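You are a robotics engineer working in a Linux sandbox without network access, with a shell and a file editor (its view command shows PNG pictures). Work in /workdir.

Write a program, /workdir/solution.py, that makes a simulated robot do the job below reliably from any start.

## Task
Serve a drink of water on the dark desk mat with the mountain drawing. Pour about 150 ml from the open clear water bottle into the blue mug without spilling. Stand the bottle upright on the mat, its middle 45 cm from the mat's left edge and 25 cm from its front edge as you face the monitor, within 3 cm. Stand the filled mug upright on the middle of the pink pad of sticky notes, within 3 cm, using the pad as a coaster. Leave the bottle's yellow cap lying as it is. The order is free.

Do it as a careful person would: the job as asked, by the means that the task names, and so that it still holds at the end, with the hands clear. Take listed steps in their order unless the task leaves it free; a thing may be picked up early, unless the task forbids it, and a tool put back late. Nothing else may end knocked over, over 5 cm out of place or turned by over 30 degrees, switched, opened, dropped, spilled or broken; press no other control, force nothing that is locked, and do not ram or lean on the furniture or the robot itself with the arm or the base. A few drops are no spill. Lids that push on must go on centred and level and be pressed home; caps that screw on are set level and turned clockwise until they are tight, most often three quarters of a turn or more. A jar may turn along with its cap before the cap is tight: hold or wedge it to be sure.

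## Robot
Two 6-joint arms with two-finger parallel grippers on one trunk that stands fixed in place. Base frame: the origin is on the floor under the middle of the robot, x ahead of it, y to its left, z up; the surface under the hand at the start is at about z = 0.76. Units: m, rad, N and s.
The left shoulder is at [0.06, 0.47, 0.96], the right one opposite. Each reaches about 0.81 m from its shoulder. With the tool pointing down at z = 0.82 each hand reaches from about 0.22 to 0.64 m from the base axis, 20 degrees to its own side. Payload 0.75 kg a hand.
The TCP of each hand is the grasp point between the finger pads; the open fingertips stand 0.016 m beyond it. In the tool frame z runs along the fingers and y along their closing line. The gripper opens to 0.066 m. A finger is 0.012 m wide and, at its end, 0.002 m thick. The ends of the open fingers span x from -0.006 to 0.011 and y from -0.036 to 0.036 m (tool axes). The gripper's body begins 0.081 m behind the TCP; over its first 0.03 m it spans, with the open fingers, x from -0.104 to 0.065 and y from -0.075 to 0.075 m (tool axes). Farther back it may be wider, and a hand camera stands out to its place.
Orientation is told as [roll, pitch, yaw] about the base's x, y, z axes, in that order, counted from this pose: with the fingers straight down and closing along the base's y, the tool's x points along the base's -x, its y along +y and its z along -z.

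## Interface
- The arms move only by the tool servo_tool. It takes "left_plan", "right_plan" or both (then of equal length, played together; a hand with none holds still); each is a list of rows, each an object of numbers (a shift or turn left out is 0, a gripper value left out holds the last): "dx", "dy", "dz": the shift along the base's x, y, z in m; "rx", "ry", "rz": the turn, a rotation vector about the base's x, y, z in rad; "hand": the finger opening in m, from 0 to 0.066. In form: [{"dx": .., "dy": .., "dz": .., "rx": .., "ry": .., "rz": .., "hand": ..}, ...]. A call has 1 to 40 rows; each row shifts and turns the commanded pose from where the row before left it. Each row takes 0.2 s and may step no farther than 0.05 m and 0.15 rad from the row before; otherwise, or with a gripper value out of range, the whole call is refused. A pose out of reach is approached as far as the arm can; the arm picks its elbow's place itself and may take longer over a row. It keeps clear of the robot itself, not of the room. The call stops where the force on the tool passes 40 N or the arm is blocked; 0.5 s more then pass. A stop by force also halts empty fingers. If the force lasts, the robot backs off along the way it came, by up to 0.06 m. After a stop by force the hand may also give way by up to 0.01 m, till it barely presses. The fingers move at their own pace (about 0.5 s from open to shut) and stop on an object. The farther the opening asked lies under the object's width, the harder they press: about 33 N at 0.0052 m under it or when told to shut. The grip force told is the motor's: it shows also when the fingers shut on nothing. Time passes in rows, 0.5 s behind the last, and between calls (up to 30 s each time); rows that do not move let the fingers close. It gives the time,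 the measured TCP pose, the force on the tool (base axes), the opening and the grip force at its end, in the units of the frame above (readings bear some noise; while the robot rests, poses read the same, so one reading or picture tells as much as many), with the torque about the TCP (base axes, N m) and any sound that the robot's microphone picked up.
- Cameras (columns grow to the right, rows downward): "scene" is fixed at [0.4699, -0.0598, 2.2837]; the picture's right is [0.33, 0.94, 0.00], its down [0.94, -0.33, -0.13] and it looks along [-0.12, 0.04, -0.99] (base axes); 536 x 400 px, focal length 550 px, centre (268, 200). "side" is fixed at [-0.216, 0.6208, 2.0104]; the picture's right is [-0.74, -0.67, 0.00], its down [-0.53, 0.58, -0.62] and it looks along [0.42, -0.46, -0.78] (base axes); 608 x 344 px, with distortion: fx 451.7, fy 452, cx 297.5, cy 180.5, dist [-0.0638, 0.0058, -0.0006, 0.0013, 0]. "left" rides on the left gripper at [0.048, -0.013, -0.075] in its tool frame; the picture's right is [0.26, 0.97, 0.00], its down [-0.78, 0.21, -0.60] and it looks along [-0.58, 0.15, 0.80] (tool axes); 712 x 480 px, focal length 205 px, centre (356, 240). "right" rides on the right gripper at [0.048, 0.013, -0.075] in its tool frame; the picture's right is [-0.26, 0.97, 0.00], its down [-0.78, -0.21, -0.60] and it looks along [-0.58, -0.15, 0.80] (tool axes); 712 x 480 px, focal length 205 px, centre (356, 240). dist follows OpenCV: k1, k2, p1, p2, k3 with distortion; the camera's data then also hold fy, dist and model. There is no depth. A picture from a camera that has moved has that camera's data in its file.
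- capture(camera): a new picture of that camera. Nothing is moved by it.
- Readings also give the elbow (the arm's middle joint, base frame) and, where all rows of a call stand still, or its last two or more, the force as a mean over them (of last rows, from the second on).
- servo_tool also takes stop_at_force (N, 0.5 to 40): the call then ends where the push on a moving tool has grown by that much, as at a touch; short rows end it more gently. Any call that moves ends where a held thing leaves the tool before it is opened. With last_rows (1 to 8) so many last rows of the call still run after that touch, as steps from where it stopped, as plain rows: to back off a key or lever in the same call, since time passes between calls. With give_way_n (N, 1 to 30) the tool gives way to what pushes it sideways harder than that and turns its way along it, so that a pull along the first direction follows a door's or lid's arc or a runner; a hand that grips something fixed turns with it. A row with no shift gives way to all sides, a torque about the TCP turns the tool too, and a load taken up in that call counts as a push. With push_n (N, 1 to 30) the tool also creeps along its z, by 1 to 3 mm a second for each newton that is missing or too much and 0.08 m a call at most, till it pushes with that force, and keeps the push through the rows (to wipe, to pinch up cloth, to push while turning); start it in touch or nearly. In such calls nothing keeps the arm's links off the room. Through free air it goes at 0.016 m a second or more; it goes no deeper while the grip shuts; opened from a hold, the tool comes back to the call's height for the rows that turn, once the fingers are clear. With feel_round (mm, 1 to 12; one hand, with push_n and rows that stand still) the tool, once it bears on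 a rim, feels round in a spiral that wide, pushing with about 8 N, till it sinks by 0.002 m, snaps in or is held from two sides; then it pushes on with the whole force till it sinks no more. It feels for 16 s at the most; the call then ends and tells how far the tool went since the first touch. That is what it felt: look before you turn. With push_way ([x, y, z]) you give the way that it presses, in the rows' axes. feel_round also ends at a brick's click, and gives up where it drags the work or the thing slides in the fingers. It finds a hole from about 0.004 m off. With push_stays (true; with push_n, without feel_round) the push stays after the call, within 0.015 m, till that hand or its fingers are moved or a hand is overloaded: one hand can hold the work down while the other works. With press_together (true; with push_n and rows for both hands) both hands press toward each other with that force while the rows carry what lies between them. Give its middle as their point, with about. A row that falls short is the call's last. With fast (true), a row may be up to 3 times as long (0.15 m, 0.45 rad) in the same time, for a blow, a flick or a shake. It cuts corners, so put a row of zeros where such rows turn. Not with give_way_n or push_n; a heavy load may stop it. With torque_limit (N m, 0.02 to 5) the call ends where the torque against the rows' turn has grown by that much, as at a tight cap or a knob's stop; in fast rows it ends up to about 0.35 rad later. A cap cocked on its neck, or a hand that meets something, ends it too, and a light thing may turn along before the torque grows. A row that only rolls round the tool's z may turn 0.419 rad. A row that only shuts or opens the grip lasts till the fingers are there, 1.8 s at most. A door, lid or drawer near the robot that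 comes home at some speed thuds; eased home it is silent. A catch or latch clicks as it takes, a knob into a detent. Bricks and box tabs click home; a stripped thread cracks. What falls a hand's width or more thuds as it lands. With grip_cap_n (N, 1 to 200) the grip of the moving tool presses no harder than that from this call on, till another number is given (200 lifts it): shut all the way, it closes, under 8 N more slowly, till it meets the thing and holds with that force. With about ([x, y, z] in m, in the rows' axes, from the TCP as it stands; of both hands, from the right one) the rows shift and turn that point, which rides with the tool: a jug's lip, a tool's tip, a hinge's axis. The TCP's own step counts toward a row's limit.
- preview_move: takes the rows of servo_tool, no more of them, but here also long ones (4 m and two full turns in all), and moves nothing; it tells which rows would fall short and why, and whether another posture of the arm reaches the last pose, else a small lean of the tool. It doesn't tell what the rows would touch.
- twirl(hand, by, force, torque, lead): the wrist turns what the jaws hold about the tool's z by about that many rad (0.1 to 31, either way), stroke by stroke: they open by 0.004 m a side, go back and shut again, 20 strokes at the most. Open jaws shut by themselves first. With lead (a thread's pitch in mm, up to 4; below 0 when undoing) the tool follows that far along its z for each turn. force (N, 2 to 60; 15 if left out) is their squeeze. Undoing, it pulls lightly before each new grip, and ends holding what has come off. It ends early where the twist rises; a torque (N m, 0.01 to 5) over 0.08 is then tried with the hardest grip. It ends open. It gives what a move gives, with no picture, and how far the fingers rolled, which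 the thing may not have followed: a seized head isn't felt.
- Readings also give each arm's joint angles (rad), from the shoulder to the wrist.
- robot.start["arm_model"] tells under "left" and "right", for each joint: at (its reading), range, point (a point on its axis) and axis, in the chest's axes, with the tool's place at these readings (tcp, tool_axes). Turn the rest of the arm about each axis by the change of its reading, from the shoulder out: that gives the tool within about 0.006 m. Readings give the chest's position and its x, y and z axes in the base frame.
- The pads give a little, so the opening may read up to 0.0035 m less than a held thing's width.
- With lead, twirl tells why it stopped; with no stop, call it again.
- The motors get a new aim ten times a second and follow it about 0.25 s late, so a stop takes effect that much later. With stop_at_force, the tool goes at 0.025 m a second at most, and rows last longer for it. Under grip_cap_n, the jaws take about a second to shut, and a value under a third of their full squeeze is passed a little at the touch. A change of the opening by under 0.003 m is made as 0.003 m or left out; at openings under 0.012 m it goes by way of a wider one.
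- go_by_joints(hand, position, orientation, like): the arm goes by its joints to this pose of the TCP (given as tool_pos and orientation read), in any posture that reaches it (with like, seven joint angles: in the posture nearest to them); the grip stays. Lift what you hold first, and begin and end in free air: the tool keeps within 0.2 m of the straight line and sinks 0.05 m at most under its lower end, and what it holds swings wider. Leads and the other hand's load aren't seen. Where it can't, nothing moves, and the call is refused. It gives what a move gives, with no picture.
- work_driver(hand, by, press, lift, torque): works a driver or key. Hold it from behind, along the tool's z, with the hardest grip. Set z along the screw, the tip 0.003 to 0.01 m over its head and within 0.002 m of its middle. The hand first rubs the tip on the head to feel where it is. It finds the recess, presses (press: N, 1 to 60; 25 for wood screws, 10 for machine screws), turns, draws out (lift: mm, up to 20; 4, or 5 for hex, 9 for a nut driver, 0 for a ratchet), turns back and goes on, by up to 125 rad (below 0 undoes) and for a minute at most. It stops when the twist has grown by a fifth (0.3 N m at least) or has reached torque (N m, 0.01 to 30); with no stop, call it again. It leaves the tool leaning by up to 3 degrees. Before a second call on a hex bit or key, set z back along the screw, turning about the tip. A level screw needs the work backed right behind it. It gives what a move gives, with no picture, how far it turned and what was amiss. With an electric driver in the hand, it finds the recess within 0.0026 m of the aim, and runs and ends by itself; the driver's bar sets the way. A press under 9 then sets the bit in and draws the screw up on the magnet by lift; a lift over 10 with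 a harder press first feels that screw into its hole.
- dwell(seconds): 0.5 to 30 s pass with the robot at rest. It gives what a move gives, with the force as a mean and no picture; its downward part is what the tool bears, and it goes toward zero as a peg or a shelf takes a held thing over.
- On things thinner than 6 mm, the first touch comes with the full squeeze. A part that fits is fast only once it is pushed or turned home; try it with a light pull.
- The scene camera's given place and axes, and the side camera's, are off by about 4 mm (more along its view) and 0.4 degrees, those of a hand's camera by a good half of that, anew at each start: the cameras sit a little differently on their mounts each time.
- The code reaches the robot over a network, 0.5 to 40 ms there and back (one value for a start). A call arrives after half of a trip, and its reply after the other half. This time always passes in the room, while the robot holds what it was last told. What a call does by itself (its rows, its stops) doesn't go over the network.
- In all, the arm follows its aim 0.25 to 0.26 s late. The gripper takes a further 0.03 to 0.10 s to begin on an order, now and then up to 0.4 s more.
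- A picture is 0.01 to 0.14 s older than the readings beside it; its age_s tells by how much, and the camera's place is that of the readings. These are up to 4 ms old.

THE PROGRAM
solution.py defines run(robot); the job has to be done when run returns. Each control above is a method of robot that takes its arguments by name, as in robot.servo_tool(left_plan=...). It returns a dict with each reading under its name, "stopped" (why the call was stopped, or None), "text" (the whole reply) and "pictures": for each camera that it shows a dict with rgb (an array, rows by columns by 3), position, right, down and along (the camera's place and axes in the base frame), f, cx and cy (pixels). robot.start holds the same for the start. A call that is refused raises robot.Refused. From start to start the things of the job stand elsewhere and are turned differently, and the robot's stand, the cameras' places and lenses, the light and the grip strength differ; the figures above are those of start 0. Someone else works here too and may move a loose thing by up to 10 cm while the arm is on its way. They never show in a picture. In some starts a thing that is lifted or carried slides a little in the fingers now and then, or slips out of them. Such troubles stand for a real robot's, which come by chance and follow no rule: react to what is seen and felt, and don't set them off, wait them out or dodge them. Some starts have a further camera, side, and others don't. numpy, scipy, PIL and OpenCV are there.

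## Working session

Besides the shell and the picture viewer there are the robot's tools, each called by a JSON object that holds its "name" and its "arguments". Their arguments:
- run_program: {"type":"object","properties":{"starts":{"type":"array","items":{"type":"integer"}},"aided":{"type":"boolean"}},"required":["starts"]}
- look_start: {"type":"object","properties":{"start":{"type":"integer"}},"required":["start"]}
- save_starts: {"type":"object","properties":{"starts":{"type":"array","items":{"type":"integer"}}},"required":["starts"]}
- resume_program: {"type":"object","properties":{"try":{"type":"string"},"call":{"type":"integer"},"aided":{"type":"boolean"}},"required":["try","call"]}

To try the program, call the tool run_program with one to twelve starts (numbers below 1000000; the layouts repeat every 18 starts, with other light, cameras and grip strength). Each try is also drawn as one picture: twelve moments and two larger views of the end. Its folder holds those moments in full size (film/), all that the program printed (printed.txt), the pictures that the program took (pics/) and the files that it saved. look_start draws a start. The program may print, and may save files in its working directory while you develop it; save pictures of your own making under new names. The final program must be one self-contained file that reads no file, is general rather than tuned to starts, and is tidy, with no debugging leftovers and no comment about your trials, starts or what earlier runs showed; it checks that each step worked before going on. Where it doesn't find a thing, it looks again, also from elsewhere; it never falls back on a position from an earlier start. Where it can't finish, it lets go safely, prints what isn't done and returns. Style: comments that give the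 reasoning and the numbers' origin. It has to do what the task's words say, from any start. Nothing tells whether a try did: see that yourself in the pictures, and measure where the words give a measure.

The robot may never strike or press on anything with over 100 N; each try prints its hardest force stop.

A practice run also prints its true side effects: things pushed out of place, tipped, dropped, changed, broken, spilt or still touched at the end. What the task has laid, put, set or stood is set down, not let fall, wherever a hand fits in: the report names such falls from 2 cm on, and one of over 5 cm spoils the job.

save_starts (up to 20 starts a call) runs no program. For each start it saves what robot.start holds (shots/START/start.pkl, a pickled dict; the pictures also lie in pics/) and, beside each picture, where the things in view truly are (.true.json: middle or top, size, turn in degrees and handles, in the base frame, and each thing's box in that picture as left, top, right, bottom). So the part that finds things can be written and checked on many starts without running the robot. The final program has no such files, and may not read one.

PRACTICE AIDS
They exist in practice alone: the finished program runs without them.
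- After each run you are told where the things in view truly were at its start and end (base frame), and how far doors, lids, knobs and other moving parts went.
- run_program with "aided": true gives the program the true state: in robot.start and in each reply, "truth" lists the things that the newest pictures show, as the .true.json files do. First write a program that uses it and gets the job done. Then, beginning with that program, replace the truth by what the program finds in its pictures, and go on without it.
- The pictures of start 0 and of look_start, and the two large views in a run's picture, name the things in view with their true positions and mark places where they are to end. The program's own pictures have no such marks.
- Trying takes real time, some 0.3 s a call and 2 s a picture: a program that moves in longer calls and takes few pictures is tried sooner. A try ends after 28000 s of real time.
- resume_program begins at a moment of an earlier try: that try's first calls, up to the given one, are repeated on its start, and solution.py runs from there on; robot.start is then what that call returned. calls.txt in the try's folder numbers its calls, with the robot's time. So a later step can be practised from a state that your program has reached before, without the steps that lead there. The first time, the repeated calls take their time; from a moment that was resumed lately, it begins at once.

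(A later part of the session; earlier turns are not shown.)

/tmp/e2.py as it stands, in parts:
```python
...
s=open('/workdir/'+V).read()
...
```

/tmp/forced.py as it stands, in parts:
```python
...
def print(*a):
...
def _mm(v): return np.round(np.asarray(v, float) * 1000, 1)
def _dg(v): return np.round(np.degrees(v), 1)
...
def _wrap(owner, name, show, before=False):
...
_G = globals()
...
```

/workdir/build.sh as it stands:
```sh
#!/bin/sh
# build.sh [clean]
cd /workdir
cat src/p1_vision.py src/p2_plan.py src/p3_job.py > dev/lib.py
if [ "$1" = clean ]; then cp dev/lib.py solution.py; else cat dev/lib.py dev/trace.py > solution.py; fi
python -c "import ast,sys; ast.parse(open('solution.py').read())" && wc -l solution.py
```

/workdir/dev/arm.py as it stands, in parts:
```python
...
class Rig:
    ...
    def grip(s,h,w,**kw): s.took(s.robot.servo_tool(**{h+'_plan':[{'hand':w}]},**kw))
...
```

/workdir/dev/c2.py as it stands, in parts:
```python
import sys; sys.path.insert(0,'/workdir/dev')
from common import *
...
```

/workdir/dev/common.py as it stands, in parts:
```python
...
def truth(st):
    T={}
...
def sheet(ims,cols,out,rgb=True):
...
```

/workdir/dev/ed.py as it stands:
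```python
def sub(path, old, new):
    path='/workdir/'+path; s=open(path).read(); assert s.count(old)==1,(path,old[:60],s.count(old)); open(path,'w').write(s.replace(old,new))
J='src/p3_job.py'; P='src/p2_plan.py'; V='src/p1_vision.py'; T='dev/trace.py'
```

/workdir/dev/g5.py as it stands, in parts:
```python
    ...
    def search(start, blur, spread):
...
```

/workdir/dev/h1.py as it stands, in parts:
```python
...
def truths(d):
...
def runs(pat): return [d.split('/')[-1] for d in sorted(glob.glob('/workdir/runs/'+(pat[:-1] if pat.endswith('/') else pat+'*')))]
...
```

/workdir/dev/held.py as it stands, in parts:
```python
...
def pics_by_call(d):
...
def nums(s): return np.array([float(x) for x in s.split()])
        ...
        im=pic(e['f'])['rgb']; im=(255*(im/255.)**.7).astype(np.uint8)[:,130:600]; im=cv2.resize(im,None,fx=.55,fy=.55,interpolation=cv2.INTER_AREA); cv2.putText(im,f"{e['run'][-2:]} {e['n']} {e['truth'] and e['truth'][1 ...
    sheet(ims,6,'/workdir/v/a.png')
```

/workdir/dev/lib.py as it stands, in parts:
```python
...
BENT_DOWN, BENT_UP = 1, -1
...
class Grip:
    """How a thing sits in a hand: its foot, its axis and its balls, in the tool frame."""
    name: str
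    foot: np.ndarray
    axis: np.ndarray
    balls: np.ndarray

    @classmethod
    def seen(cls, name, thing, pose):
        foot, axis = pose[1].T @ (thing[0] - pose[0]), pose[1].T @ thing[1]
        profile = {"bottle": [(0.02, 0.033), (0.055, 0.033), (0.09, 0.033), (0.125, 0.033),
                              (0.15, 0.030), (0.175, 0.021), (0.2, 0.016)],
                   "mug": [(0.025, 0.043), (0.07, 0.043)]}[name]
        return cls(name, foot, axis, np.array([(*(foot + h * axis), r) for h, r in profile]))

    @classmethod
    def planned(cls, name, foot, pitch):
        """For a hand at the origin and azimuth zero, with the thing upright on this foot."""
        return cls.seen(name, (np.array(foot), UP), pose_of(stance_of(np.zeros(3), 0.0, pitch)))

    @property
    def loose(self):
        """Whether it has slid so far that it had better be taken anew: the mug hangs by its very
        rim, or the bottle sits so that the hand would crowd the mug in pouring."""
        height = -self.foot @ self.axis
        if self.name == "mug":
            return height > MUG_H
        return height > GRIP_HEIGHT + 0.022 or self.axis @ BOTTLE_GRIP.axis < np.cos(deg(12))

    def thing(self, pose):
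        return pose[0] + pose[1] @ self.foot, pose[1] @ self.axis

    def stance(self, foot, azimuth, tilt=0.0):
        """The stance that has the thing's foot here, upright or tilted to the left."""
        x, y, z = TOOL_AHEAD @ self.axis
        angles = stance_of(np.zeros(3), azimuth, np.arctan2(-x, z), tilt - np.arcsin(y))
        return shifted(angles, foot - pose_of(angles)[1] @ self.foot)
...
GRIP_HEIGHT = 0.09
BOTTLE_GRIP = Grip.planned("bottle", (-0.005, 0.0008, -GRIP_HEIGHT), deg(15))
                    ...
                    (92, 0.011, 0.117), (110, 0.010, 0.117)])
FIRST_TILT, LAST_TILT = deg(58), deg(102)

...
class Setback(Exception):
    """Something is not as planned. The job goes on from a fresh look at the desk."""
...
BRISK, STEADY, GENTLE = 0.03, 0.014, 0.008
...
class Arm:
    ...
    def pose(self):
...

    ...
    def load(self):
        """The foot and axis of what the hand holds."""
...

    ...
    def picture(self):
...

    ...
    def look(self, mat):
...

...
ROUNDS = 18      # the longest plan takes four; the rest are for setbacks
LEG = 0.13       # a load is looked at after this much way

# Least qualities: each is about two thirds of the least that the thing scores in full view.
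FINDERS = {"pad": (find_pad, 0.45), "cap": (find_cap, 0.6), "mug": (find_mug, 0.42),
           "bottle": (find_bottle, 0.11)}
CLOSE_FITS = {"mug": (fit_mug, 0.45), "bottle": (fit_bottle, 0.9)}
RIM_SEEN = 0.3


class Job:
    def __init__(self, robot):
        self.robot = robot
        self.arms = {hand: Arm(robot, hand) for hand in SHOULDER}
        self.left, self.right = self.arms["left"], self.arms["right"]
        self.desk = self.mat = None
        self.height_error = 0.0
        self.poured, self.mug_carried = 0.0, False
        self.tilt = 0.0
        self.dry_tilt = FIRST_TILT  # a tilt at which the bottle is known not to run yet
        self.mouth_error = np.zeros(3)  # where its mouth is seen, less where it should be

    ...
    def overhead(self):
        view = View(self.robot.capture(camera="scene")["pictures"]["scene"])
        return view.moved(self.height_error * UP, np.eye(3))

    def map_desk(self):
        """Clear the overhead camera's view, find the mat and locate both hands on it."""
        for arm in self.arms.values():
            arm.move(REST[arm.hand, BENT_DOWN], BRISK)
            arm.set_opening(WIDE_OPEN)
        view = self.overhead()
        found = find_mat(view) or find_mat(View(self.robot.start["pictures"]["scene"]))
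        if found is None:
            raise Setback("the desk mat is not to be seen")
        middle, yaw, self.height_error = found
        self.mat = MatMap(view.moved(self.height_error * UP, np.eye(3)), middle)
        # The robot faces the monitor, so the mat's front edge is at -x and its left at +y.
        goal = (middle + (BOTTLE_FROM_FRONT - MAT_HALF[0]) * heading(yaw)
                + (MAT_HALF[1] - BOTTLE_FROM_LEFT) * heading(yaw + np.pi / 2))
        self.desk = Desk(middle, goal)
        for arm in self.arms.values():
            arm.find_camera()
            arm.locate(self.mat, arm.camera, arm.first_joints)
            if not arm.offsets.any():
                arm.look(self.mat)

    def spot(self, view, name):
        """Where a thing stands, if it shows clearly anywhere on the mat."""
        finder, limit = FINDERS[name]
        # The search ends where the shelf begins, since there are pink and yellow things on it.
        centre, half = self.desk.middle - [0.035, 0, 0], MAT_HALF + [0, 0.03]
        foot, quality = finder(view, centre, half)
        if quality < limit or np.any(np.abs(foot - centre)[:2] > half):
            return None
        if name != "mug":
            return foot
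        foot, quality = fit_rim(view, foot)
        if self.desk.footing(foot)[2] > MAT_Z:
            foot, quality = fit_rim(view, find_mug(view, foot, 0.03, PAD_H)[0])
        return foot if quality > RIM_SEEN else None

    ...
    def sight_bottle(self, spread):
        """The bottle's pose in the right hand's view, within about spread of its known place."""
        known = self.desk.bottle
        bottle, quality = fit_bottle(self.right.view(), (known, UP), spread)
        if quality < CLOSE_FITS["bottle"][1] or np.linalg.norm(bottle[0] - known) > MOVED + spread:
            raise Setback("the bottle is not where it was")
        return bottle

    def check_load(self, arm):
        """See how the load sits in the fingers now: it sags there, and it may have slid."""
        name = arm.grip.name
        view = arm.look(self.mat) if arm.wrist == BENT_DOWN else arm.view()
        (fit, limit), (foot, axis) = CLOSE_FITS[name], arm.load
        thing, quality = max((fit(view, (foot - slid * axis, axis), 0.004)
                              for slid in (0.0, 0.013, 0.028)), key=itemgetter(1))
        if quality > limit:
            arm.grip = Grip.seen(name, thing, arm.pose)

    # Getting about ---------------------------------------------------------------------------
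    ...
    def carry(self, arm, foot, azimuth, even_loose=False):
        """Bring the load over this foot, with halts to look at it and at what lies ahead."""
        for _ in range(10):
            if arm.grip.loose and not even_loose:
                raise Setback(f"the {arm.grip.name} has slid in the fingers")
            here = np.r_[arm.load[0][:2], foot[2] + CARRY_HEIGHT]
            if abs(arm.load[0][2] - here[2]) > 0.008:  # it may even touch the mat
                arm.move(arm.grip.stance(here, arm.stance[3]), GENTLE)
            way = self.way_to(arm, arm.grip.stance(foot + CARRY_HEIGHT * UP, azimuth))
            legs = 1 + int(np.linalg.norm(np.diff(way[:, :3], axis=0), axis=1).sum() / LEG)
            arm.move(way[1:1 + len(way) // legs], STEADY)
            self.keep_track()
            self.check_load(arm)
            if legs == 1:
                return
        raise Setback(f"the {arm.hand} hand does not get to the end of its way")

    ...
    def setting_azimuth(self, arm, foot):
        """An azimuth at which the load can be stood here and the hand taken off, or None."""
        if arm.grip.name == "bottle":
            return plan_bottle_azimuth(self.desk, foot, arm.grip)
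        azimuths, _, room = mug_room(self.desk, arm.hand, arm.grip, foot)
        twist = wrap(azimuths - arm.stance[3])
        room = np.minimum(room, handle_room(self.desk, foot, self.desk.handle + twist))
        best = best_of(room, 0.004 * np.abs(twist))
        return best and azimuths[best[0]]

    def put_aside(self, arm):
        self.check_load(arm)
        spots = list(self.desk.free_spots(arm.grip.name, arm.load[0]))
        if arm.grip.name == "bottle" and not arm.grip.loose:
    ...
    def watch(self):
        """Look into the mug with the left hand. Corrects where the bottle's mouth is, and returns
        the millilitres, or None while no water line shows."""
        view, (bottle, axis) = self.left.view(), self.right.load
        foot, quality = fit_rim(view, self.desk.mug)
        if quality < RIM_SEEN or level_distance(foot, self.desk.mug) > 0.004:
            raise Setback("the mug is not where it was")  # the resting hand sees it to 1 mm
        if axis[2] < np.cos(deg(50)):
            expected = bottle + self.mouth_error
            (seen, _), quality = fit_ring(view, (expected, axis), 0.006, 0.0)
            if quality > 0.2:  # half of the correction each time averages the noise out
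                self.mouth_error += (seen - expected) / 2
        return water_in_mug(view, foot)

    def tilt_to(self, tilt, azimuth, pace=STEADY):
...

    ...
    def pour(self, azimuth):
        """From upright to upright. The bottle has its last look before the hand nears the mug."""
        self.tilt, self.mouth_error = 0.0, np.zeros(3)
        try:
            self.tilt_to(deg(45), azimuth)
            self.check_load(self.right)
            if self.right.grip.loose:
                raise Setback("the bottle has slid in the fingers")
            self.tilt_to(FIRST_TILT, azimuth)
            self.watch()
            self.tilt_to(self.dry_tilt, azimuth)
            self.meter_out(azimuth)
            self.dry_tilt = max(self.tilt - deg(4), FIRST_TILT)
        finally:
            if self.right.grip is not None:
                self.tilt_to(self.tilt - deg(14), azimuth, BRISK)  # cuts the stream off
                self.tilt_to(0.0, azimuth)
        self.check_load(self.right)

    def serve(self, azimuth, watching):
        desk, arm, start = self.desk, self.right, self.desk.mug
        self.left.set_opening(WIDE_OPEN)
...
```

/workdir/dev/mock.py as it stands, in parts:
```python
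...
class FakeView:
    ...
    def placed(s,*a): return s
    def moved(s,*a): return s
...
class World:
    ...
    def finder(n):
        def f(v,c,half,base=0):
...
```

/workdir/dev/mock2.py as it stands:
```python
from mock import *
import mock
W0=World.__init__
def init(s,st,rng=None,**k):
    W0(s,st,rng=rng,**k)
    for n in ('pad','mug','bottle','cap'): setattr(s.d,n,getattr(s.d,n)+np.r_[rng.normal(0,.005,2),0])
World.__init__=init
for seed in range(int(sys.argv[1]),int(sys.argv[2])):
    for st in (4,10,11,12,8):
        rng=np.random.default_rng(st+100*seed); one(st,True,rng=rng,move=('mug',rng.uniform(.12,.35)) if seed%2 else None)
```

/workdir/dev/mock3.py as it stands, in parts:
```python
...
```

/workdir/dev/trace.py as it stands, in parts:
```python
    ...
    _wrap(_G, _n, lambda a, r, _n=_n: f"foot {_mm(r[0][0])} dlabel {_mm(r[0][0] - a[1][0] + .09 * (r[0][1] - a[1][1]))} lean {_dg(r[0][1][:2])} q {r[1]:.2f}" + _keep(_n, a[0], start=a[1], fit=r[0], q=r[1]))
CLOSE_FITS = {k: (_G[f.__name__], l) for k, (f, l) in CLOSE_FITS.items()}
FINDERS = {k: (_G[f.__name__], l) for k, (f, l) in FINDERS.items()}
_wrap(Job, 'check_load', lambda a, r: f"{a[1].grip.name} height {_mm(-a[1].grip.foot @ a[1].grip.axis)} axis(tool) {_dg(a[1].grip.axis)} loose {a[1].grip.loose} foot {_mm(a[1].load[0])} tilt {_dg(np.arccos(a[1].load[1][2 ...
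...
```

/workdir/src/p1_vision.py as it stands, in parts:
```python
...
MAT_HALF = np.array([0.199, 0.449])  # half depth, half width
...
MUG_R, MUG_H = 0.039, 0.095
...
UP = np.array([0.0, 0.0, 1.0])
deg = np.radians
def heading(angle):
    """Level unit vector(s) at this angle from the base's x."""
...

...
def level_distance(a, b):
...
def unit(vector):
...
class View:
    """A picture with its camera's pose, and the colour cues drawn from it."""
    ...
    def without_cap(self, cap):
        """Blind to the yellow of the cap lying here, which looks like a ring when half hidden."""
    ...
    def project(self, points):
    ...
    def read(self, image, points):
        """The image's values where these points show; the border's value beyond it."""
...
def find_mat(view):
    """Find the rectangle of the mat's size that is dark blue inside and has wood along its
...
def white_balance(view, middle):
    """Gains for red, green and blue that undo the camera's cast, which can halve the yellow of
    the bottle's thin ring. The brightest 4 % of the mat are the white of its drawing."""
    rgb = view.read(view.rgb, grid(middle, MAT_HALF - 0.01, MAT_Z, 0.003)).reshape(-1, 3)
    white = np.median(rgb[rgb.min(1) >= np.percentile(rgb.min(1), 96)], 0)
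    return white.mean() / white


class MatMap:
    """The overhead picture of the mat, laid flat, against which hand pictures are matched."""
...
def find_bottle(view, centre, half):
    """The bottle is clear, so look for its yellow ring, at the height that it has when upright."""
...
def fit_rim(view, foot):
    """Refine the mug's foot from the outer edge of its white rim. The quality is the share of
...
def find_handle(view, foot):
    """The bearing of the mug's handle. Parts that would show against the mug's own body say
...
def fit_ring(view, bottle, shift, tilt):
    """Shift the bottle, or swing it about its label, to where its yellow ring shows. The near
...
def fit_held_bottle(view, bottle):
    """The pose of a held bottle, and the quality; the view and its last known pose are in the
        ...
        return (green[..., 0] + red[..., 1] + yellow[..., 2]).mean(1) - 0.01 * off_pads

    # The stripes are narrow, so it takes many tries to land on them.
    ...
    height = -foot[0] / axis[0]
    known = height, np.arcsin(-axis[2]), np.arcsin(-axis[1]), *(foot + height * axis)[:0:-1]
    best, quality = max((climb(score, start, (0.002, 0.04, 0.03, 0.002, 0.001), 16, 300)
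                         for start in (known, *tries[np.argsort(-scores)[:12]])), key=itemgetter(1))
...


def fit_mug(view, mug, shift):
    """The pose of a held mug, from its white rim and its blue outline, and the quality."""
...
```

```bash
cd /workdir; cat > /tmp/e3.py <<'EOF'
import sys; sys.path.insert(0,'/workdir/dev')
from ed import *
sub(P,'''    balls: np.ndarray

    @classmethod
    def seen''','''    balls: np.ndarray
    doubtful: bool = False  # the last look did not find the thing where the fingers can have it

    @classmethod
    def seen''')
sub(P,'''        height = -self.foot @ self.axis
        if self.name == "mug":
            return height > MUG_H
        return height > GRIP_HEIGHT + 0.022 or self.axis @ BOTTLE_GRIP.axis < np.cos(deg(12))
''','''        height = -self.foot @ self.axis
        if self.doubtful:
            return True
        if self.name == "mug":
            return height > MUG_H
        return height > GRIP_HEIGHT + 0.022 or self.axis @ BOTTLE_GRIP.axis < np.cos(deg(12))
''')
sub(J,'''LEG = 0.13       # a load is looked at after this much way

# Least qualities: each is about two thirds of the least that the thing scores in full view.
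FINDERS = {"pad": (find_pad, 0.45), "cap": (find_cap, 0.6), "mug": (find_mug, 0.42),
           "bottle": (find_bottle, 0.11)}
CLOSE_FITS = {"mug": (fit_mug, 0.45), "bottle": (fit_bottle, 0.9)}
RIM_SEEN = 0.3
''','''
# A load is looked at after this much way. A bottle that has slid down onto the mat swings by
# half a degree for each millimetre that it is dragged, and can be measured up to 25 degrees.
LEG = {"mug": 0.13, "bottle": 0.05}

# Least qualities: each is about two thirds of the least that the thing scores in full view.
FINDERS = {"pad": (find_pad, 0.45), "cap": (find_cap, 0.6), "mug": (find_mug, 0.42),
           "bottle": (find_bottle, 0.14)}
FIT_SEEN = {"mug": 0.45, "bottle": 0.9}
RIM_SEEN, MOUTH_SEEN = 0.3, 0.2
''')
sub(J,'''        self.height_error = 0.0
''','''        self.height_error, self.gains = 0.0, 1.0  # of the overhead camera
''')
sub(J,'''["pictures"]["scene"])
        return view.moved''','''["pictures"]["scene"], self.gains)
        return view.moved''')
sub(J,'''        self.mat = MatMap(view.moved(self.height_error * UP, np.eye(3)), middle)
''','''        view = view.moved(self.height_error * UP, np.eye(3))
        self.mat, self.gains = MatMap(view, middle), white_balance(view, middle)
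''')
sub(J,'''        foot, quality = finder(view, centre, half)
''','''        if name == "bottle" and self.desk.cap is not None:
            view = view.without_cap(self.desk.cap)
        foot, quality = finder(view, centre, half)
''')
sub(J,'''quality < CLOSE_FITS["bottle"][1] or''','''quality < FIT_SEEN["bottle"] or''')
sub(J,'''        name = arm.grip.name
        view = arm.look(self.mat) if arm.wrist == BENT_DOWN else arm.view()
        (fit, limit), (foot, axis) = CLOSE_FITS[name], arm.load
        thing, quality = max((fit(view, (foot - slid * axis, axis), 0.004)
                              for slid in (0.0, 0.013, 0.028)), key=itemgetter(1))
        if quality > limit:
            arm.grip = Grip.seen(name, thing, arm.pose)
''','''        grip = arm.grip
        if grip.name == "bottle":
            view = View(arm.picture()).placed(arm.camera.pos, arm.camera.axes)
            (foot, axis), quality = fit_held_bottle(view, (grip.foot, grip.axis))
            thing = replace(grip, foot=foot, axis=axis).thing(arm.pose)
        else:
            view, (foot, axis) = arm.look(self.mat), arm.load
            thing, quality = max((fit_mug(view, (foot - slid * axis, axis), 0.004)
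                                  for slid in (0.0, 0.013, 0.028)), key=itemgetter(1))
        seen = quality > FIT_SEEN[grip.name]
        arm.grip = Grip.seen(grip.name, thing, arm.pose) if seen else replace(grip, doubtful=True)
''')
sub(J,'''        for _ in range(10):
            if arm.grip.loose''','''        for _ in range(25):
            if arm.grip.loose''')
sub(J,'''            legs = 1 + int(np.linalg.norm(np.diff(way[:, :3], axis=0), axis=1).sum() / LEG)
''','''            length = np.linalg.norm(np.diff(way[:, :3], axis=0), axis=1).sum()
            legs = 1 + int(length / LEG[arm.grip.name])
''')
sub(J,'''            if quality > 0.2:  # half of the correction each time averages the noise out
                self.mouth_error += (seen - expected) / 2
''','''            if quality < MOUTH_SEEN or np.linalg.norm(seen - expected) > 0.02:
                raise Setback("the bottle's mouth is not over the mug")
            self.mouth_error += (seen - expected) / 2  # half each time averages the noise out
''')
sub(J,'''        """From upright to upright. The bottle has its last look before the hand nears the mug."""
        self.tilt, self.mouth_error = 0.0, np.zeros(3)
        try:
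            self.tilt_to(deg(45), azimuth)
''','''        """From upright to upright. On both ways the bottle has a look where it is still dry and
        clear of the mug, since it may slide as it turns."""
        self.tilt, self.mouth_error = 0.0, np.zeros(3)
        try:
            self.tilt_to(CLEAR_TILT, azimuth)
''')
sub(J,'''            if self.right.grip is not None:
                self.tilt_to(self.tilt - deg(14), azimuth, BRISK)  # cuts the stream off
                self.tilt_to(0.0, azimuth)
''','''            if self.right.grip is not None:
                if self.tilt > CLEAR_TILT:
                    self.tilt_to(self.tilt - deg(14), azimuth, BRISK)  # cuts the stream off
                    self.tilt_to(min(self.tilt, CLEAR_TILT), azimuth)
                    self.check_load(self.right)
                self.tilt_to(0.0, azimuth)
''')
sub(P,'''FIRST_TILT, LAST_TILT = deg(58), deg(102)''','''CLEAR_TILT, FIRST_TILT, LAST_TILT = deg(45), deg(58), deg(102)''')
sub(T,'''CLOSE_FITS = {k: (_G[f.__name__], l) for k, (f, l) in CLOSE_FITS.items()}
''','''_wrap(_G, 'fit_held_bottle', lambda a, r: f"q {r[1]:.2f} foot {_mm(r[0][0])} axis {_dg(r[0][1])}")
_wrap(_G, 'white_balance', lambda a, r: (100 * r).round())
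''')
EOF
python /tmp/e3.py && ./build.sh; cat dev/mock.py; cat dev/ms.sh; wc -l dev/mock2.py dev/mock3.py
```

```text
1897 solution.py
"""Logic test: ideal arms, vision stubbed by the truth."""
from common import *
import lib as L, sys, time, io, contextlib
from lib import *
np.set_printoptions(precision=3,suppress=True,linewidth=200)
class FakeView:
    def __init__(s,p): s.pos=np.array(p['position']); s.axes=np.eye(3)
    axes=np.eye(3)
    def placed(s,*a): return s
    def moved(s,*a): return s
class FakeMap:
    def __init__(s,*a): pass
    def locate(s,v,span): return None
class World:
    class Refused(Exception): pass
    def __init__(s,st,rng=None,move=None,slip=None,slide=0):
        s.slide=slide
        T=truth(st); T.setdefault('desk mat',dict(centre=[0.411,0.045,0])); f=lambda n:np.r_[T[n]['centre'][:2],MAT_Z]; mid=f('desk mat')
        s.d=Desk(mid,mid+[0.051,-0.001,0],f('sticky notes'),mid+[-0.061,-0.226,0],f('water bottle'),f('mug')-[0,0.018,0],np.pi/2)
        S=load(st); s.pose={h:[np.array(S[h+'_tool_pos']),Rot.from_euler('xyz',S[h+'_orientation']).as_matrix()@TOOL_DOWN] for h in SHOULDER}
        s.wrist={h:1 for h in SHOULDER}; s.w={h:.066 for h in SHOULDER}; s.held={h:None for h in SHOULDER}; s.t=0; s.ml=0; s.fill=rng.uniform(260,480) if rng else 355
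        s.axis=dict(mug=UP,bottle=UP); s.calls=0; s.pics=0; s.min=(1,''); s.jm=1; s.move=move; s.rng=rng; s.slip=slip; s.steps=[]
        s.cmd=dict(s.pose); s.fr={h:SLACK*rng.uniform(.2,1.8,6) for h in SHOULDER}; s.start=s.reply(); s.start['pictures']={c:dict(position=[0,0,0]) for c in('left','right','scene')}
    def reply(s):
        r=dict(stopped=None,t=s.t)
        for h in SHOULDER:
            p,R=s.pose[h]; r[h+'_tool_pos']=p.tolist(); r[h+'_orientation']=Rot.from_matrix(R@TOOL_DOWN.T).as_euler('xyz').tolist(); r[h+'_gripper_width']=s.w[h]; r[h+'_joint angles']=[0,0,0,0,0,s.wrist[h],0]
        return r
    def capture(s,camera): s.pics+=1; s.tick(.4); return dict(pictures={camera:dict(position=[0,0,0])})
    def go_by_joints(s,hand,position,orientation,like):
        s.pose[hand]=[np.array(position),Rot.from_euler('xyz',orientation).as_matrix()@TOOL_DOWN]; s.wrist[hand]=int(like[5]); s.cmd[hand]=s.pose[hand]; s.tick(3); return s.reply()
    def tick(s,dt):
        s.t+=dt; tilt=np.degrees(np.arccos(np.clip(s.axis['bottle'][2],-1,1)))
        keep=np.interp(tilt,[0,55,70,80,90,100],[600,520,450,355,150,10]); ex=s.fill-s.ml-keep
        if ex>0: s.ml+=min(ex,dt*0.06*ex**1.4)
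    def nudge(s,name):
        for _ in range(200):
            a=s.rng.uniform(0,7); new=getattr(s.d,name)+heading(a)*s.rng.uniform(.04,.1); new[2]=MAT_Z
            r=dict(mug=.04,bottle=.033,pad=.05)[name]; b=[np.r_[new+UP*z,r] for z in ((0.01,) if name=='pad' else (0.01,.05,.09) if name=='mug' else (.01,.1,.18))]
            if name=='mug': b.append(np.r_[s.d.handle_post(new+.05*UP,s.d.handle),.02])
            b=np.array(b); arms=np.vstack([arm_balls(h,joints_of(h,s.wrist[h],*s.pose[h]),.066) for h in SHOULDER])
            if s.d.gap(b,(name,'mat')+(('handle',) if name=='mug' else ()))>0.015 and np.all(np.abs(new-s.d.middle)[:2]<MAT_HALF-r) and gap_between(b,arms)>.02:
                setattr(s.d,name,new); print(f'   ## moved {name} to {new[:2]} at {s.t:.0f}'); return
    def servo_tool(s,**kw):
        (k,rows),=kw.items(); h=k[:-5]; s.calls+=1; assert 1<=len(rows)<=40
        for r in rows:
            d=np.array([r.get(k,0) for k in('dx','dy','dz')]); w=np.array([r.get(k,0) for k in('rx','ry','rz')]); assert np.linalg.norm(d)<=.05 and np.linalg.norm(w)<=.15
            s.cmd[h]=[s.cmd[h][0]+d,turn(w)@s.cmd[h][1]]; qc=joints_of(h,s.wrist[h],*s.cmd[h]); q=joints_of(h,s.wrist[h],*s.pose[h]); s.pose[h]=list(pose_from_joints(h,qc+np.clip(wrap(q-qc),-s.fr[h],s.fr[h]))); p,R=s.pose[h]
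            if s.held[h]:
                g,hd=s.held[h]; f,a=g.thing((p,R)); fl=s.d.footing(f)[2] if g.name=='mug' else MAT_Z
                if f[2]<fl: s.pose[h][0]=p+(fl-f[2])*UP; f[2]=fl
                setattr(s.d,g.name,f); s.axis[g.name]=a
                if g.name=='mug': s.d.handle=bearing(R@hd)
                if s.slide and f[2]>fl+.01 and a[2]>.8 and s.rng.random()<s.slide:
                    d=min(f[2]-fl,s.rng.uniform(.005,.035)); Rr=turn([0,-5*d*(g.name=='bottle'),0]); print(f'   ## slid {g.name} {d*1000:.0f}'); s.held[h]=(Grip.seen(g.name,(Rr@(g.foot-d*g.axis),Rr@g.axis),(np.zeros(3),np.eye(3))),hd)
                if s.slip and s.slip[0]==g.name and f[2]>fl+.01 and a[2]>.99:
                    s.slip[1]-=1
                    if s.slip[1]<0: s.slip=None; s.held[h]=None; s.w[h]=0.; f[2]=fl; s.axis[g.name]=UP; print(f'   ## slipped {g.name}'); r=s.reply(); r['stopped']='left the tool'; return r
            if 'hand' in r:
                s.w[h]=r['hand']
                if r['hand']==0:
                    for n,wd,ok in(('mug',.004,abs(level_distance(p,s.d.mug)-.037)<.012),('bottle',.056,level_distance(p,s.d.bottle)<.01)):
                        if ok: s.held[h]=(Grip.seen(n,(getattr(s.d,n),UP),(p,R)),R.T@heading(s.d.handle)); s.w[h]=wd; s.steps.append(h[0]+n[0])
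                else: s.held[h]=None; s.axis=dict(mug=UP,bottle=UP)
            q=joints_of(h,s.wrist[h],*s.pose[h]); s.jm=min(s.jm,joint_margin(q)) if s.t>12 else s.jm
            near=[n for n,rr in(('mug',.09),('bottle',.075)) if level_distance(p,getattr(s.d,n))<rr or (s.held[h] and s.held[h][0].name==n)]
            if s.axis['bottle'][2]<.99: near+=['bottle']; s.bend=min(getattr(s,'bend',9),q[2])
            o='left' if h=='right' else 'right'; b=arm_balls(h,q,s.w[h]); gap=min(s.d.gap(b,tuple(near)+(('handle',) if 'mug' in near else ())),gap_between(b,arm_balls(o,joints_of(o,s.wrist[o],*s.pose[o]),s.w[o])))
            if s.held[h]: gap=min(gap,s.d.gap(placed_balls(s.held[h][0].balls,p,R),('mat','pad',s.held[h][0].name,'handle' if s.held[h][0].name=='mug' else '')))
            if s.t>12: s.min=min(s.min,(round(float(gap),3),f'{h}@{s.t:.0f}'))
            s.tick(.2)
            if s.move and not any(x and x[0].name==s.move[0] for x in s.held.values()) and level_distance(p,getattr(s.d,s.move[0]))<s.move[1] and s.t>12 and not (s.move[0]=='pad' and level_distance(s.d.mug,s.d.pad)<.06): s.nudge(s.move[0]); s.move=None
        s.tick(.5); return s.reply()
def install(w):
    L.View=FakeView; L.MatMap=FakeMap; L.find_mat=lambda v:(w.d.middle,0.,0.); L.mount_error=lambda v:np.zeros(3)
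    def finder(n):
        def f(v,c,half,base=0):
            p=getattr(w.d,n)
            if n=='pad' and level_distance(w.d.mug,p)<.03: return c,0.
            return (np.r_[p[:2],MAT_Z+base],.9) if np.all(np.abs(p-c)[:2]<=half) else (c,0.)
        return f
    L.find_pad,L.find_cap,L.find_bottle,L.find_mug=map(finder,('pad','cap','bottle','mug'))
    L.fit_rim=lambda v,f,*a:(np.r_[w.d.mug[:2],f[2]],.8) if level_distance(f,w.d.mug)<.01 else (f,0.)
    L.find_handle=lambda v,f:w.d.handle
    L.fit_label=lambda v,b,*a:((w.d.bottle,w.axis['bottle']),.6) if np.linalg.norm(b[0]-w.d.bottle)<.02 else (b,0.)
    L.fit_ring=L.fit_label; L.fit_mug=lambda v,m,s:((w.d.mug,w.axis['mug']),.9); L.fit_bottle=lambda v,b,s:((w.d.bottle,w.axis['bottle']),1.4) if np.linalg.norm(b[0]-w.d.bottle)<.02 else (b,0.)
    for T in (L.FINDERS,L.CLOSE_FITS):
        for k in T: T[k]=(getattr(L,('find_' if T is L.FINDERS else 'fit_')+k),T[k][1])
    L.water_in_mug=lambda v,f:w.ml if w.ml>30 else None
def one(st,quiet=False,**kw):
    w=World(st,**kw); install(w); t=time.time(); out=io.StringIO()
    with contextlib.redirect_stdout(out): L.run(w)
    ok='Done' in out.getvalue()
    if not quiet or not ok or w.min[0]<.005: print('    '+out.getvalue().replace('\n',' | ')[:400])
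    print(st,'OK ' if ok else 'BAD',' '.join(w.steps),f'ml {w.ml:.0f} fill {w.fill:.0f} t {w.t:.0f} calls {w.calls} pics {w.pics} gap {w.min} jm {w.jm:.2f} off {level_distance(w.d.bottle,w.d.goal)*1000:.0f}/{level_distance(w.d.mug,w.d.pad)*1000:.0f}/{level_distance(w.d.mug+.018*heading(w.d.handle),w.d.pad)*1000:.0f} bend {getattr(w,"bend",0):.2f} cpu {time.time()-t:.0f}',flush=True)
    return ok
if __name__=='__main__':
    mode=sys.argv[1]; seed=int(sys.argv[2]); sts=list(map(int,sys.argv[3:])) or range(18)
    for st in sts:
        rng=np.random.default_rng(st+100*seed)
        if mode=='plain': one(st,True,rng=rng)
        elif mode=='slide': one(st,False,rng=rng,slide=.012)
        elif mode=='slip': one(st,True,rng=rng,slip=[['mug','bottle'][rng.integers(2)],rng.integers(0,25)])
        else: one(st,True,rng=rng,move=(mode,rng.uniform(.12,.35)))
#!/bin/sh
cat "$@" | grep -E '^[0-9]' | sort -n -s -k1,1 | awk '{printf "%s %s ", $1,$2; for(i=3;$i!="ml"&&i<=NF;i++) printf "%s,",$i; for(i=1;i<=NF;i++) if($i=="off") printf " %s", $(i+1); printf " | "}'; echo; grep -h -B1 -E "BAD|Trace|Error" "$@" | cut -c1-400
  10 dev/mock2.py
  15 dev/mock3.py
  25 total
```

```bash
cd /workdir; cat > /tmp/e4.py <<'EOF'
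import sys; sys.path.insert(0,'/workdir/dev')
from ed import *
sub(V,'''    known = height, np.arcsin(-axis[2]), np.arcsin(-axis[1]), *(foot + height * axis)[:0:-1]
''','''    _, side, depth = foot + height * axis
    known = height, np.arcsin(-axis[2]), np.arcsin(-axis[1]), depth, side
''')
sub(P,'''    """How a thing sits in a hand: its foot, its axis and its balls, in the tool frame."""''','''    """How a thing sits in a hand: its foot and its axis in the tool frame."""''')
sub(P,'''    balls: np.ndarray
    doubtful''','''    doubtful''')
sub(P,'''        foot, axis = pose[1].T @ (thing[0] - pose[0]), pose[1].T @ thing[1]
        profile = {"bottle": [(0.02, 0.033), (0.055, 0.033), (0.09, 0.033), (0.125, 0.033),
                              (0.15, 0.030), (0.175, 0.021), (0.2, 0.016)],
                   "mug": [(0.025, 0.043), (0.07, 0.043)]}[name]
        return cls(name, foot, axis, np.array([(*(foot + h * axis), r) for h, r in profile]))
''','''        return cls(name, pose[1].T @ (thing[0] - pose[0]), pose[1].T @ thing[1])
''')
sub(P,'''    @property
    def loose(self):''','''    @property
    def balls(self):
        profile = {"bottle": [(0.02, 0.033), (0.055, 0.033), (0.09, 0.033), (0.125, 0.033),
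                              (0.15, 0.030), (0.175, 0.021), (0.2, 0.016)],
                   "mug": [(0.025, 0.043), (0.07, 0.043)]}[self.name]
        return np.array([(*(self.foot + height * self.axis), r) for height, r in profile])

    @property
    def loose(self):''')
sub(J,'''        grip = arm.grip
        if grip.name == "bottle":
            view = View(arm.picture()).placed(arm.camera.pos, arm.camera.axes)
            (foot, axis), quality = fit_held_bottle(view, (grip.foot, grip.axis))
            thing = replace(grip, foot=foot, axis=axis).thing(arm.pose)
        else:
            view, (foot, axis) = arm.look(self.mat), arm.load
            thing, quality = max((fit_mug(view, (foot - slid * axis, axis), 0.004)
                                  for slid in (0.0, 0.013, 0.028)), key=itemgetter(1))
        seen = quality > FIT_SEEN[grip.name]
        arm.grip = Grip.seen(grip.name, thing, arm.pose) if seen else replace(grip, doubtful=True)
''','''        if arm.grip.name == "bottle":
            view = View(arm.picture()).placed(arm.camera.pos, arm.camera.axes)
            bottle, quality = fit_held_bottle(view, (arm.grip.foot, arm.grip.axis))
            seen = Grip("bottle", *bottle)
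        else:
            view, (foot, axis) = arm.look(self.mat), arm.load
            mug, quality = max((fit_mug(view, (foot - slid * axis, axis), 0.004)
                                for slid in (0.0, 0.013, 0.028)), key=itemgetter(1))
            seen = Grip.seen("mug", mug, arm.pose)
        arm.grip = seen if quality > FIT_SEEN[seen.name] else replace(arm.grip, doubtful=True)
''')
EOF
python /tmp/e4.py && ./build.sh; cd dev; cat > w5.py <<'EOF'
from held import *
from multiprocessing import Pool
def one(run):
    d='/workdir/runs/'+run; P=pics_by_call(d); L=pickle.load(open(d+'/log.pkl','rb'))
    es=[e for e in L if e['kind']=='fit_ring']; out=[]
    if not es: return out
    rng=np.random.default_rng(1)
    for e in (es[0],es[len(es)//2]):
        v=View(pic(P[e['n']])).placed(e['pos'],e['axes']); (f,u),q=e['fit']; r=dict(run=run,n=e['n'],q=q,inn=np.linalg.norm(f-e['start'][0]))
        for off in (0.0,0.012,0.02,0.028):
            for sp in (0.006,0.012):
                res=[]
                for k in range(4):
                    (g,_),qq=fit_ring(v,(f+off*unit(rng.normal(size=3)),u),sp,0.0); res.append((np.linalg.norm(g-f),qq))
                r[off,sp]=res
        out.append(r)
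    return out
if __name__=='__main__':
    cv2.setNumThreads(1)
    with Pool(2) as p: R=sum(p.map(one,runs('009')+runs('011')+runs('013'),1),[])
    print(len(R),'q',np.sort([r['q'] for r in R])[:6]*100,'inn',np.sort([r['inn'] for r in R])[-6:]*1000)
    for off in (0.0,0.012,0.02,0.028):
        for sp in (0.006,0.012):
            a=np.array([x for r in R for x in r[off,sp]]); ok=a[:,0]<0.006
            print(off,sp,'ok %.2f'%ok.mean(),'err of ok %.1f'%(1000*a[ok,0].mean()),'wrong with q>.2: %.2f'%np.mean(~ok&(a[:,1]>0.2)),'their err',np.percentile(a[~ok&(a[:,1]>0.2),0]*1000,[50,90]) if (~ok&(a[:,1]>0.2)).any() else '')
EOF
time python w5.py
```

```text
1899 solution.py
48 q [32.2 41.6 43.6 44.7 45.8 46.2] inn [11.2 11.5 11.5 12.8 13.3 31.7]
0.0 0.006 ok 0.98 err of ok 0.5 wrong with q>.2: 0.02 their err [24.9 24.9]
0.0 0.012 ok 0.98 err of ok 0.7 wrong with q>.2: 0.02 their err [29.7 29.7]
0.012 0.006 ok 0.97 err of ok 1.2 wrong with q>.2: 0.03 their err [23.1 27.2]
0.012 0.012 ok 0.96 err of ok 0.8 wrong with q>.2: 0.04 their err [30.4 30.6]
0.02 0.006 ok 0.64 err of ok 2.6 wrong with q>.2: 0.15 their err [14.9 17.7]
0.02 0.012 ok 0.78 err of ok 1.5 wrong with q>.2: 0.21 their err [ 9.6 15.5]
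0.028 0.006 ok 0.30 err of ok 3.7 wrong with q>.2: 0.09 their err [15.9 28.8]
0.028 0.012 ok 0.32 err of ok 2.0 wrong with q>.2: 0.38 their err [14.7 23.1]
real	0m20.679s
user	0m39.852s
sys	0m0.244s
```

```bash
cd /workdir; cat > /tmp/e5.py <<'EOF'
import sys; sys.path.insert(0,'/workdir/dev')
from ed import *
sub(J,'''            if quality < MOUTH_SEEN or np.linalg.norm(seen - expected) > 0.02:
''','''            if quality < MOUTH_SEEN:
''')
M='dev/mock.py'
sub(M,'''    def __init__(s,p): s.pos''','''    def without_cap(s,c): return s
    def __init__(s,p,g=1): s.pos''')
sub(M,'''    for T in (L.FINDERS,L.CLOSE_FITS):
        for k in T: T[k]=(getattr(L,('find_' if T is L.FINDERS else 'fit_')+k),T[k][1])
''','''    for k in L.FINDERS: L.FINDERS[k]=(getattr(L,'find_'+k),L.FINDERS[k][1])
    L.white_balance=lambda v,m:1.
    L.fit_held_bottle=lambda v,b:((w.held['right'][0].foot,w.held['right'][0].axis),.5 if w.slide and w.rng.random()<.05 else 1.6)
''')
EOF
python /tmp/e5.py && ./build.sh; cd dev; cat > w6.py <<'EOF'
from held import *
from multiprocessing import Pool
import os
def one(st):
    S=load(st); p=S['pictures']['scene']; v=View(p); T=truth(st)
    vis={t['name'] for t in json.load(open(f'/workdir/shots/{st}/pics/000_scene.true.json'))['things']}
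    mats=[t for f in glob.glob(f'/workdir/shots/{st}/pics/*.true.json') for t in json.load(open(f))['things'] if t['name']=='desk mat' and 'centre' in t]
    m=find_mat(v); r=dict(st=st)
    mid,yaw,he=m; v=v.moved(he*UP,np.eye(3)); r['materr']=mid[:2]-mats[0]['centre'][:2] if mats else np.zeros(2)
    g=white_balance(v,mid); r['g']=g
    centre,half=mid-[0.035,0,0],MAT_HALF+[0,0.03]
    for tag,vv in (('raw',v),('bal',View(p,g).moved(he*UP,np.eye(3)))):
        cap=None
        for k,name,f in (('pad','sticky notes',find_pad),('cap','lid',find_cap),('bottle','water bottle',find_bottle),('mug','mug',find_mug)):
            foot,q=f(vv.without_cap(cap) if k=='bottle' and cap is not None else vv,centre,half); c=np.array(T[name]['centre']) if name in T else None
            if k=='cap' and q>0.6: cap=foot
            if k=='mug' and c is not None: c=c-0.018*heading(deg(90))
            d=None if c is None else level_distance(foot-np.r_[r['materr'],0],c)
            r[tag,k]=(q,d,name in vis)
            if k=='mug' and d is not None and d<0.03: r[tag,'h']=np.degrees(find_handle(vv,fit_rim(vv,foot)[0]))
    return r
if __name__=='__main__':
    cv2.setNumThreads(1)
    with Pool(2) as p: R=p.map(one,sorted(map(int,os.listdir('/workdir/shots'))),1)
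    pickle.dump(R,open('/tmp/w6.pkl','wb'))
    G=np.array([r['g'] for r in R]); print('gains',G.min(0)*100,G.mean(0)*100,G.max(0)*100)
    for k in ('pad','cap','bottle','mug'):
      for tag in ('raw','bal'):
        ok=[r for r in R if r[tag,k][1] is not None and r[tag,k][1]<0.03]
        print(k,tag,len(ok),'low',[(round(r[tag,k][0],2),r['st']) for r in sorted(ok,key=lambda r:r[tag,k][0])[:10]],'median %.2f'%np.median([r[tag,k][0] for r in ok]))
        print('   wrong',[(round(r[tag,k][0],2),r['st']) for r in sorted(R,key=lambda r:-r[tag,k][0]) if r[tag,k][1] is not None and r[tag,k][1]>=0.03][:8])
    for tag in ('raw','bal'): print(tag,'handle off',sorted([(round(abs(r[tag,'h']-90)),r['st']) for r in R if (tag,'h') in r])[-10:])
EOF
time python w6.py
```

```text
1899 solution.py
gains [100.3  97.9  90.5] [106.1  99.2  95.4] [113.  100.4  99.8]
pad raw 118 low [(0.3, 2069), (0.42, 2080), (0.51, 2010), (0.53, 2073), (0.54, 17), (0.56, 3), (0.56, 2086), (0.57, 2079), (0.59, 2067), (0.6, 2011)] median 0.78
   wrong []
pad bal 118 low [(0.27, 2069), (0.42, 2079), (0.47, 2010), (0.47, 2080), (0.48, 17), (0.5, 2073), (0.52, 3), (0.52, 2067), (0.53, 2043), (0.54, 0)] median 0.73
   wrong []
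cap raw 78 low [(0.28, 2007), (0.47, 2050), (0.57, 2092), (0.63, 2096), (0.71, 2065), (0.76, 2047), (0.84, 2061), (0.86, 2022), (0.87, 2031), (0.88, 2034)] median 0.94
   wrong [(0.3, 2078), (0.29, 15), (0.28, 2082), (0.28, 2025), (0.27, 2052), (0.26, 2029), (0.26, 2037), (0.25, 2011)]
cap bal 78 low [(0.29, 2007), (0.46, 2050), (0.57, 2092), (0.62, 2096), (0.65, 2065), (0.74, 2047), (0.77, 2061), (0.81, 2022), (0.81, 4), (0.84, 2031)] median 0.90
   wrong [(0.31, 2078), (0.3, 15), (0.27, 2082), (0.27, 2029), (0.27, 2052), (0.26, 2025), (0.25, 2011), (0.23, 2037)]
bottle raw 109 low [(0.08, 2065), (0.09, 2080), (0.12, 2029), (0.13, 2028), (0.14, 2057), (0.14, 2004), (0.16, 2076), (0.17, 2056), (0.17, 0), (0.17, 2026)] median 0.27
   wrong [(0.21, 2092), (0.1, 2082), (0.09, 2024), (0.09, 2011), (0.08, 2033), (0.08, 2064), (0.08, 2087), (0.08, 2020)]
bottle bal 109 low [(0.09, 2065), (0.13, 2029), (0.15, 2057), (0.17, 2028), (0.18, 2083), (0.19, 2056), (0.19, 2026), (0.19, 2080), (0.2, 2041), (0.2, 7)] median 0.29
   wrong [(0.21, 2092), (0.1, 2082), (0.09, 2024), (0.09, 2011), (0.08, 2064), (0.08, 2033), (0.08, 2032), (0.07, 2020)]
mug raw 117 low [(0.17, 2046), (0.27, 2044), (0.33, 2098), (0.5, 2032), (0.56, 2020), (0.57, 2050), (0.57, 2066), (0.58, 2028), (0.58, 2077), (0.58, 2029)] median 0.82
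   wrong [(0.34, 2087)]
mug bal 117 low [(0.08, 2046), (0.28, 2044), (0.29, 2024), (0.32, 2098), (0.33, 6), (0.36, 2020), (0.41, 2093), (0.46, 4), (0.48, 2056), (0.5, 2092)] median 0.79
   wrong [(0.34, 2087)]
raw handle off [(6, 2026), (6, 2080), (15, 0), (18, 2029), (21, 11), (21, 2002), (75, 6), (132, 2030), (165, 2083), (192, 10)]
bal handle off [(9, 2088), (18, 2029), (21, 11), (21, 2002), (90, 6), (90, 10), (132, 2030), (138, 2027), (165, 2083), (198, 2080)]
real	0m44.958s
user	1m26.205s
sys	0m2.398s
```

```bash
cd /workdir; cat > /tmp/e6.py <<'EOF'
import sys; sys.path.insert(0,'/workdir/dev')
from ed import *
sub(V,'''    the bottle's thin ring. The brightest 4 % of the mat are the white of its drawing."""''','''    the bottle's thin ring. The brightest 4 % of the mat are the bluish white of its drawing."""''')
sub(V,'''    return white.mean() / white
''','''    return np.array([0.94, 1.01, 1.05]) * white.mean() / white
''')
EOF
python /tmp/e6.py && ./build.sh; cd dev; python w6.py | grep -v raw
```

```text
1899 solution.py
gains [94.3 98.9 95. ] [ 99.7 100.2 100.1] [106.2 101.4 104.8]
   wrong []
pad bal 118 low [(0.34, 2069), (0.49, 2080), (0.5, 2010), (0.54, 2073), (0.57, 3), (0.58, 17), (0.59, 2011), (0.61, 2038), (0.61, 2076), (0.62, 2037)] median 0.79
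   wrong []
   wrong [(0.3, 2078), (0.29, 15), (0.28, 2082), (0.28, 2025), (0.27, 2052), (0.26, 2029), (0.26, 2037), (0.25, 2011)]
cap bal 78 low [(0.28, 2007), (0.48, 2050), (0.57, 2092), (0.65, 2096), (0.71, 2065), (0.77, 2047), (0.83, 2061), (0.86, 4), (0.87, 2022), (0.89, 2031)] median 0.94
   wrong [(0.3, 2082), (0.3, 2078), (0.29, 2025), (0.29, 15), (0.27, 2052), (0.26, 2037), (0.26, 2029), (0.26, 2011)]
   wrong [(0.21, 2092), (0.1, 2082), (0.09, 2024), (0.09, 2011), (0.08, 2033), (0.08, 2064), (0.08, 2087), (0.08, 2020)]
bottle bal 109 low [(0.07, 2065), (0.12, 2029), (0.12, 2057), (0.15, 2028), (0.16, 2080), (0.17, 2025), (0.18, 2056), (0.18, 2026), (0.19, 2015), (0.19, 0)] median 0.27
   wrong [(0.21, 2092), (0.11, 2082), (0.09, 2024), (0.09, 2011), (0.08, 2033), (0.08, 2064), (0.07, 2087), (0.07, 2020)]
   wrong [(0.34, 2087)]
mug bal 117 low [(0.2, 2046), (0.27, 2044), (0.33, 2098), (0.5, 2032), (0.56, 2020), (0.57, 2050), (0.58, 2066), (0.58, 2028), (0.58, 2077), (0.58, 2029)] median 0.82
   wrong [(0.34, 2087)]
bal handle off [(6, 10), (6, 2026), (15, 0), (18, 2029), (21, 11), (21, 2002), (75, 6), (132, 2030), (165, 2083), (207, 2080)]
```

```bash
cd /workdir/dev; cat > w7.py <<'EOF'
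from held import *
ims=[]
for st in (2080,2083,2030,6,10,2027,2002,11,2029,2069,2057,2065):
    S=load(st); p=S['pictures']['scene']; v=View(p); T=truth(st)
    name='sticky notes' if st==2069 else 'water bottle' if st in(2057,2065) else 'mug'
    u=v.project(np.array(T[name]['centre'])).astype(int); im=np.pad(p['rgb'],((60,60),(60,60),(0,0)))[u[1]+15:u[1]+105,u[0]+15:u[0]+105]
    im=cv2.resize(im,None,fx=3.5,fy=3.5,interpolation=cv2.INTER_CUBIC); cv2.putText(im,f'{st} {name}',(5,20),0,.6,(255,255,0),2); ims.append(im)
sheet(ims,4,'/workdir/v/a.png')
EOF
python w7.py; cat > w8.py <<'EOF'
from held import *
from multiprocessing import Pool
def one(run):
    d='/workdir/runs/'+run; P=pics_by_call(d); T=truths(d); txt=open(d+'/out.txt').read()
    m=re.search(r'find_mat \[([^]]*)\] \S+ (\S+)',txt); mid=nums(m[1])/1000; he=float(m[2])/1000
    cap=nums(re.search(r'find_cap \[([^]]*)\]',txt)[1])/1000
    centre,half=mid-[0.035,0,0],MAT_HALF+[0,0.03]; out=[]; last=None; gain=None
    for n,f in P.items():
        if 'scene' not in f: continue
        b=T.get(n,{}).get('water bottle')
        if b is not None: last=b
        if last is None: continue
        p=pic(f)
        if gain is None: gain=white_balance(View(p).moved(he*UP,np.eye(3)),mid)
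        v=View(p,gain).moved(he*UP,np.eye(3)); foot,q=find_bottle(v.without_cap(cap),centre,half)
        c=np.array(last[0])/1000; standing=abs(c[2]-0.87)<0.002 and last[1]<2
        out.append((run,n,q,level_distance(foot,c),standing,last[1]))
    return out
if __name__=='__main__':
    cv2.setNumThreads(1)
    rs=[r for r in runs('009')+runs('01[1-4]') if 'truth' in open('/workdir/runs/'+r+'/out.txt').read()]
    with Pool(2) as p: R=sum(p.map(one,rs,1),[])
    first={}
    for r in R: first.setdefault(r[0],r)
    print('first',sorted([(round(r[2],2),r[0][-4:],round(1000*r[3])) for r in first.values()])[:8])
    print('false',sorted([(round(r[2],2),r[0][-4:],r[1],round(1000*r[3])) for r in R if r[4] and r[3]>0.015])[-8:])
EOF
python w8.py
```

```text
first [(0.13, '1047', 1), (0.16, '1024', 1), (0.19, '1012', 5), (0.2, '1050', 3), (0.21, 'rt14', 1), (0.21, 'rt44', 2), (0.21, 'rt48', 8), (0.22, '1045', 7)]
false [(0.07, '1035', 9, 505)]
```

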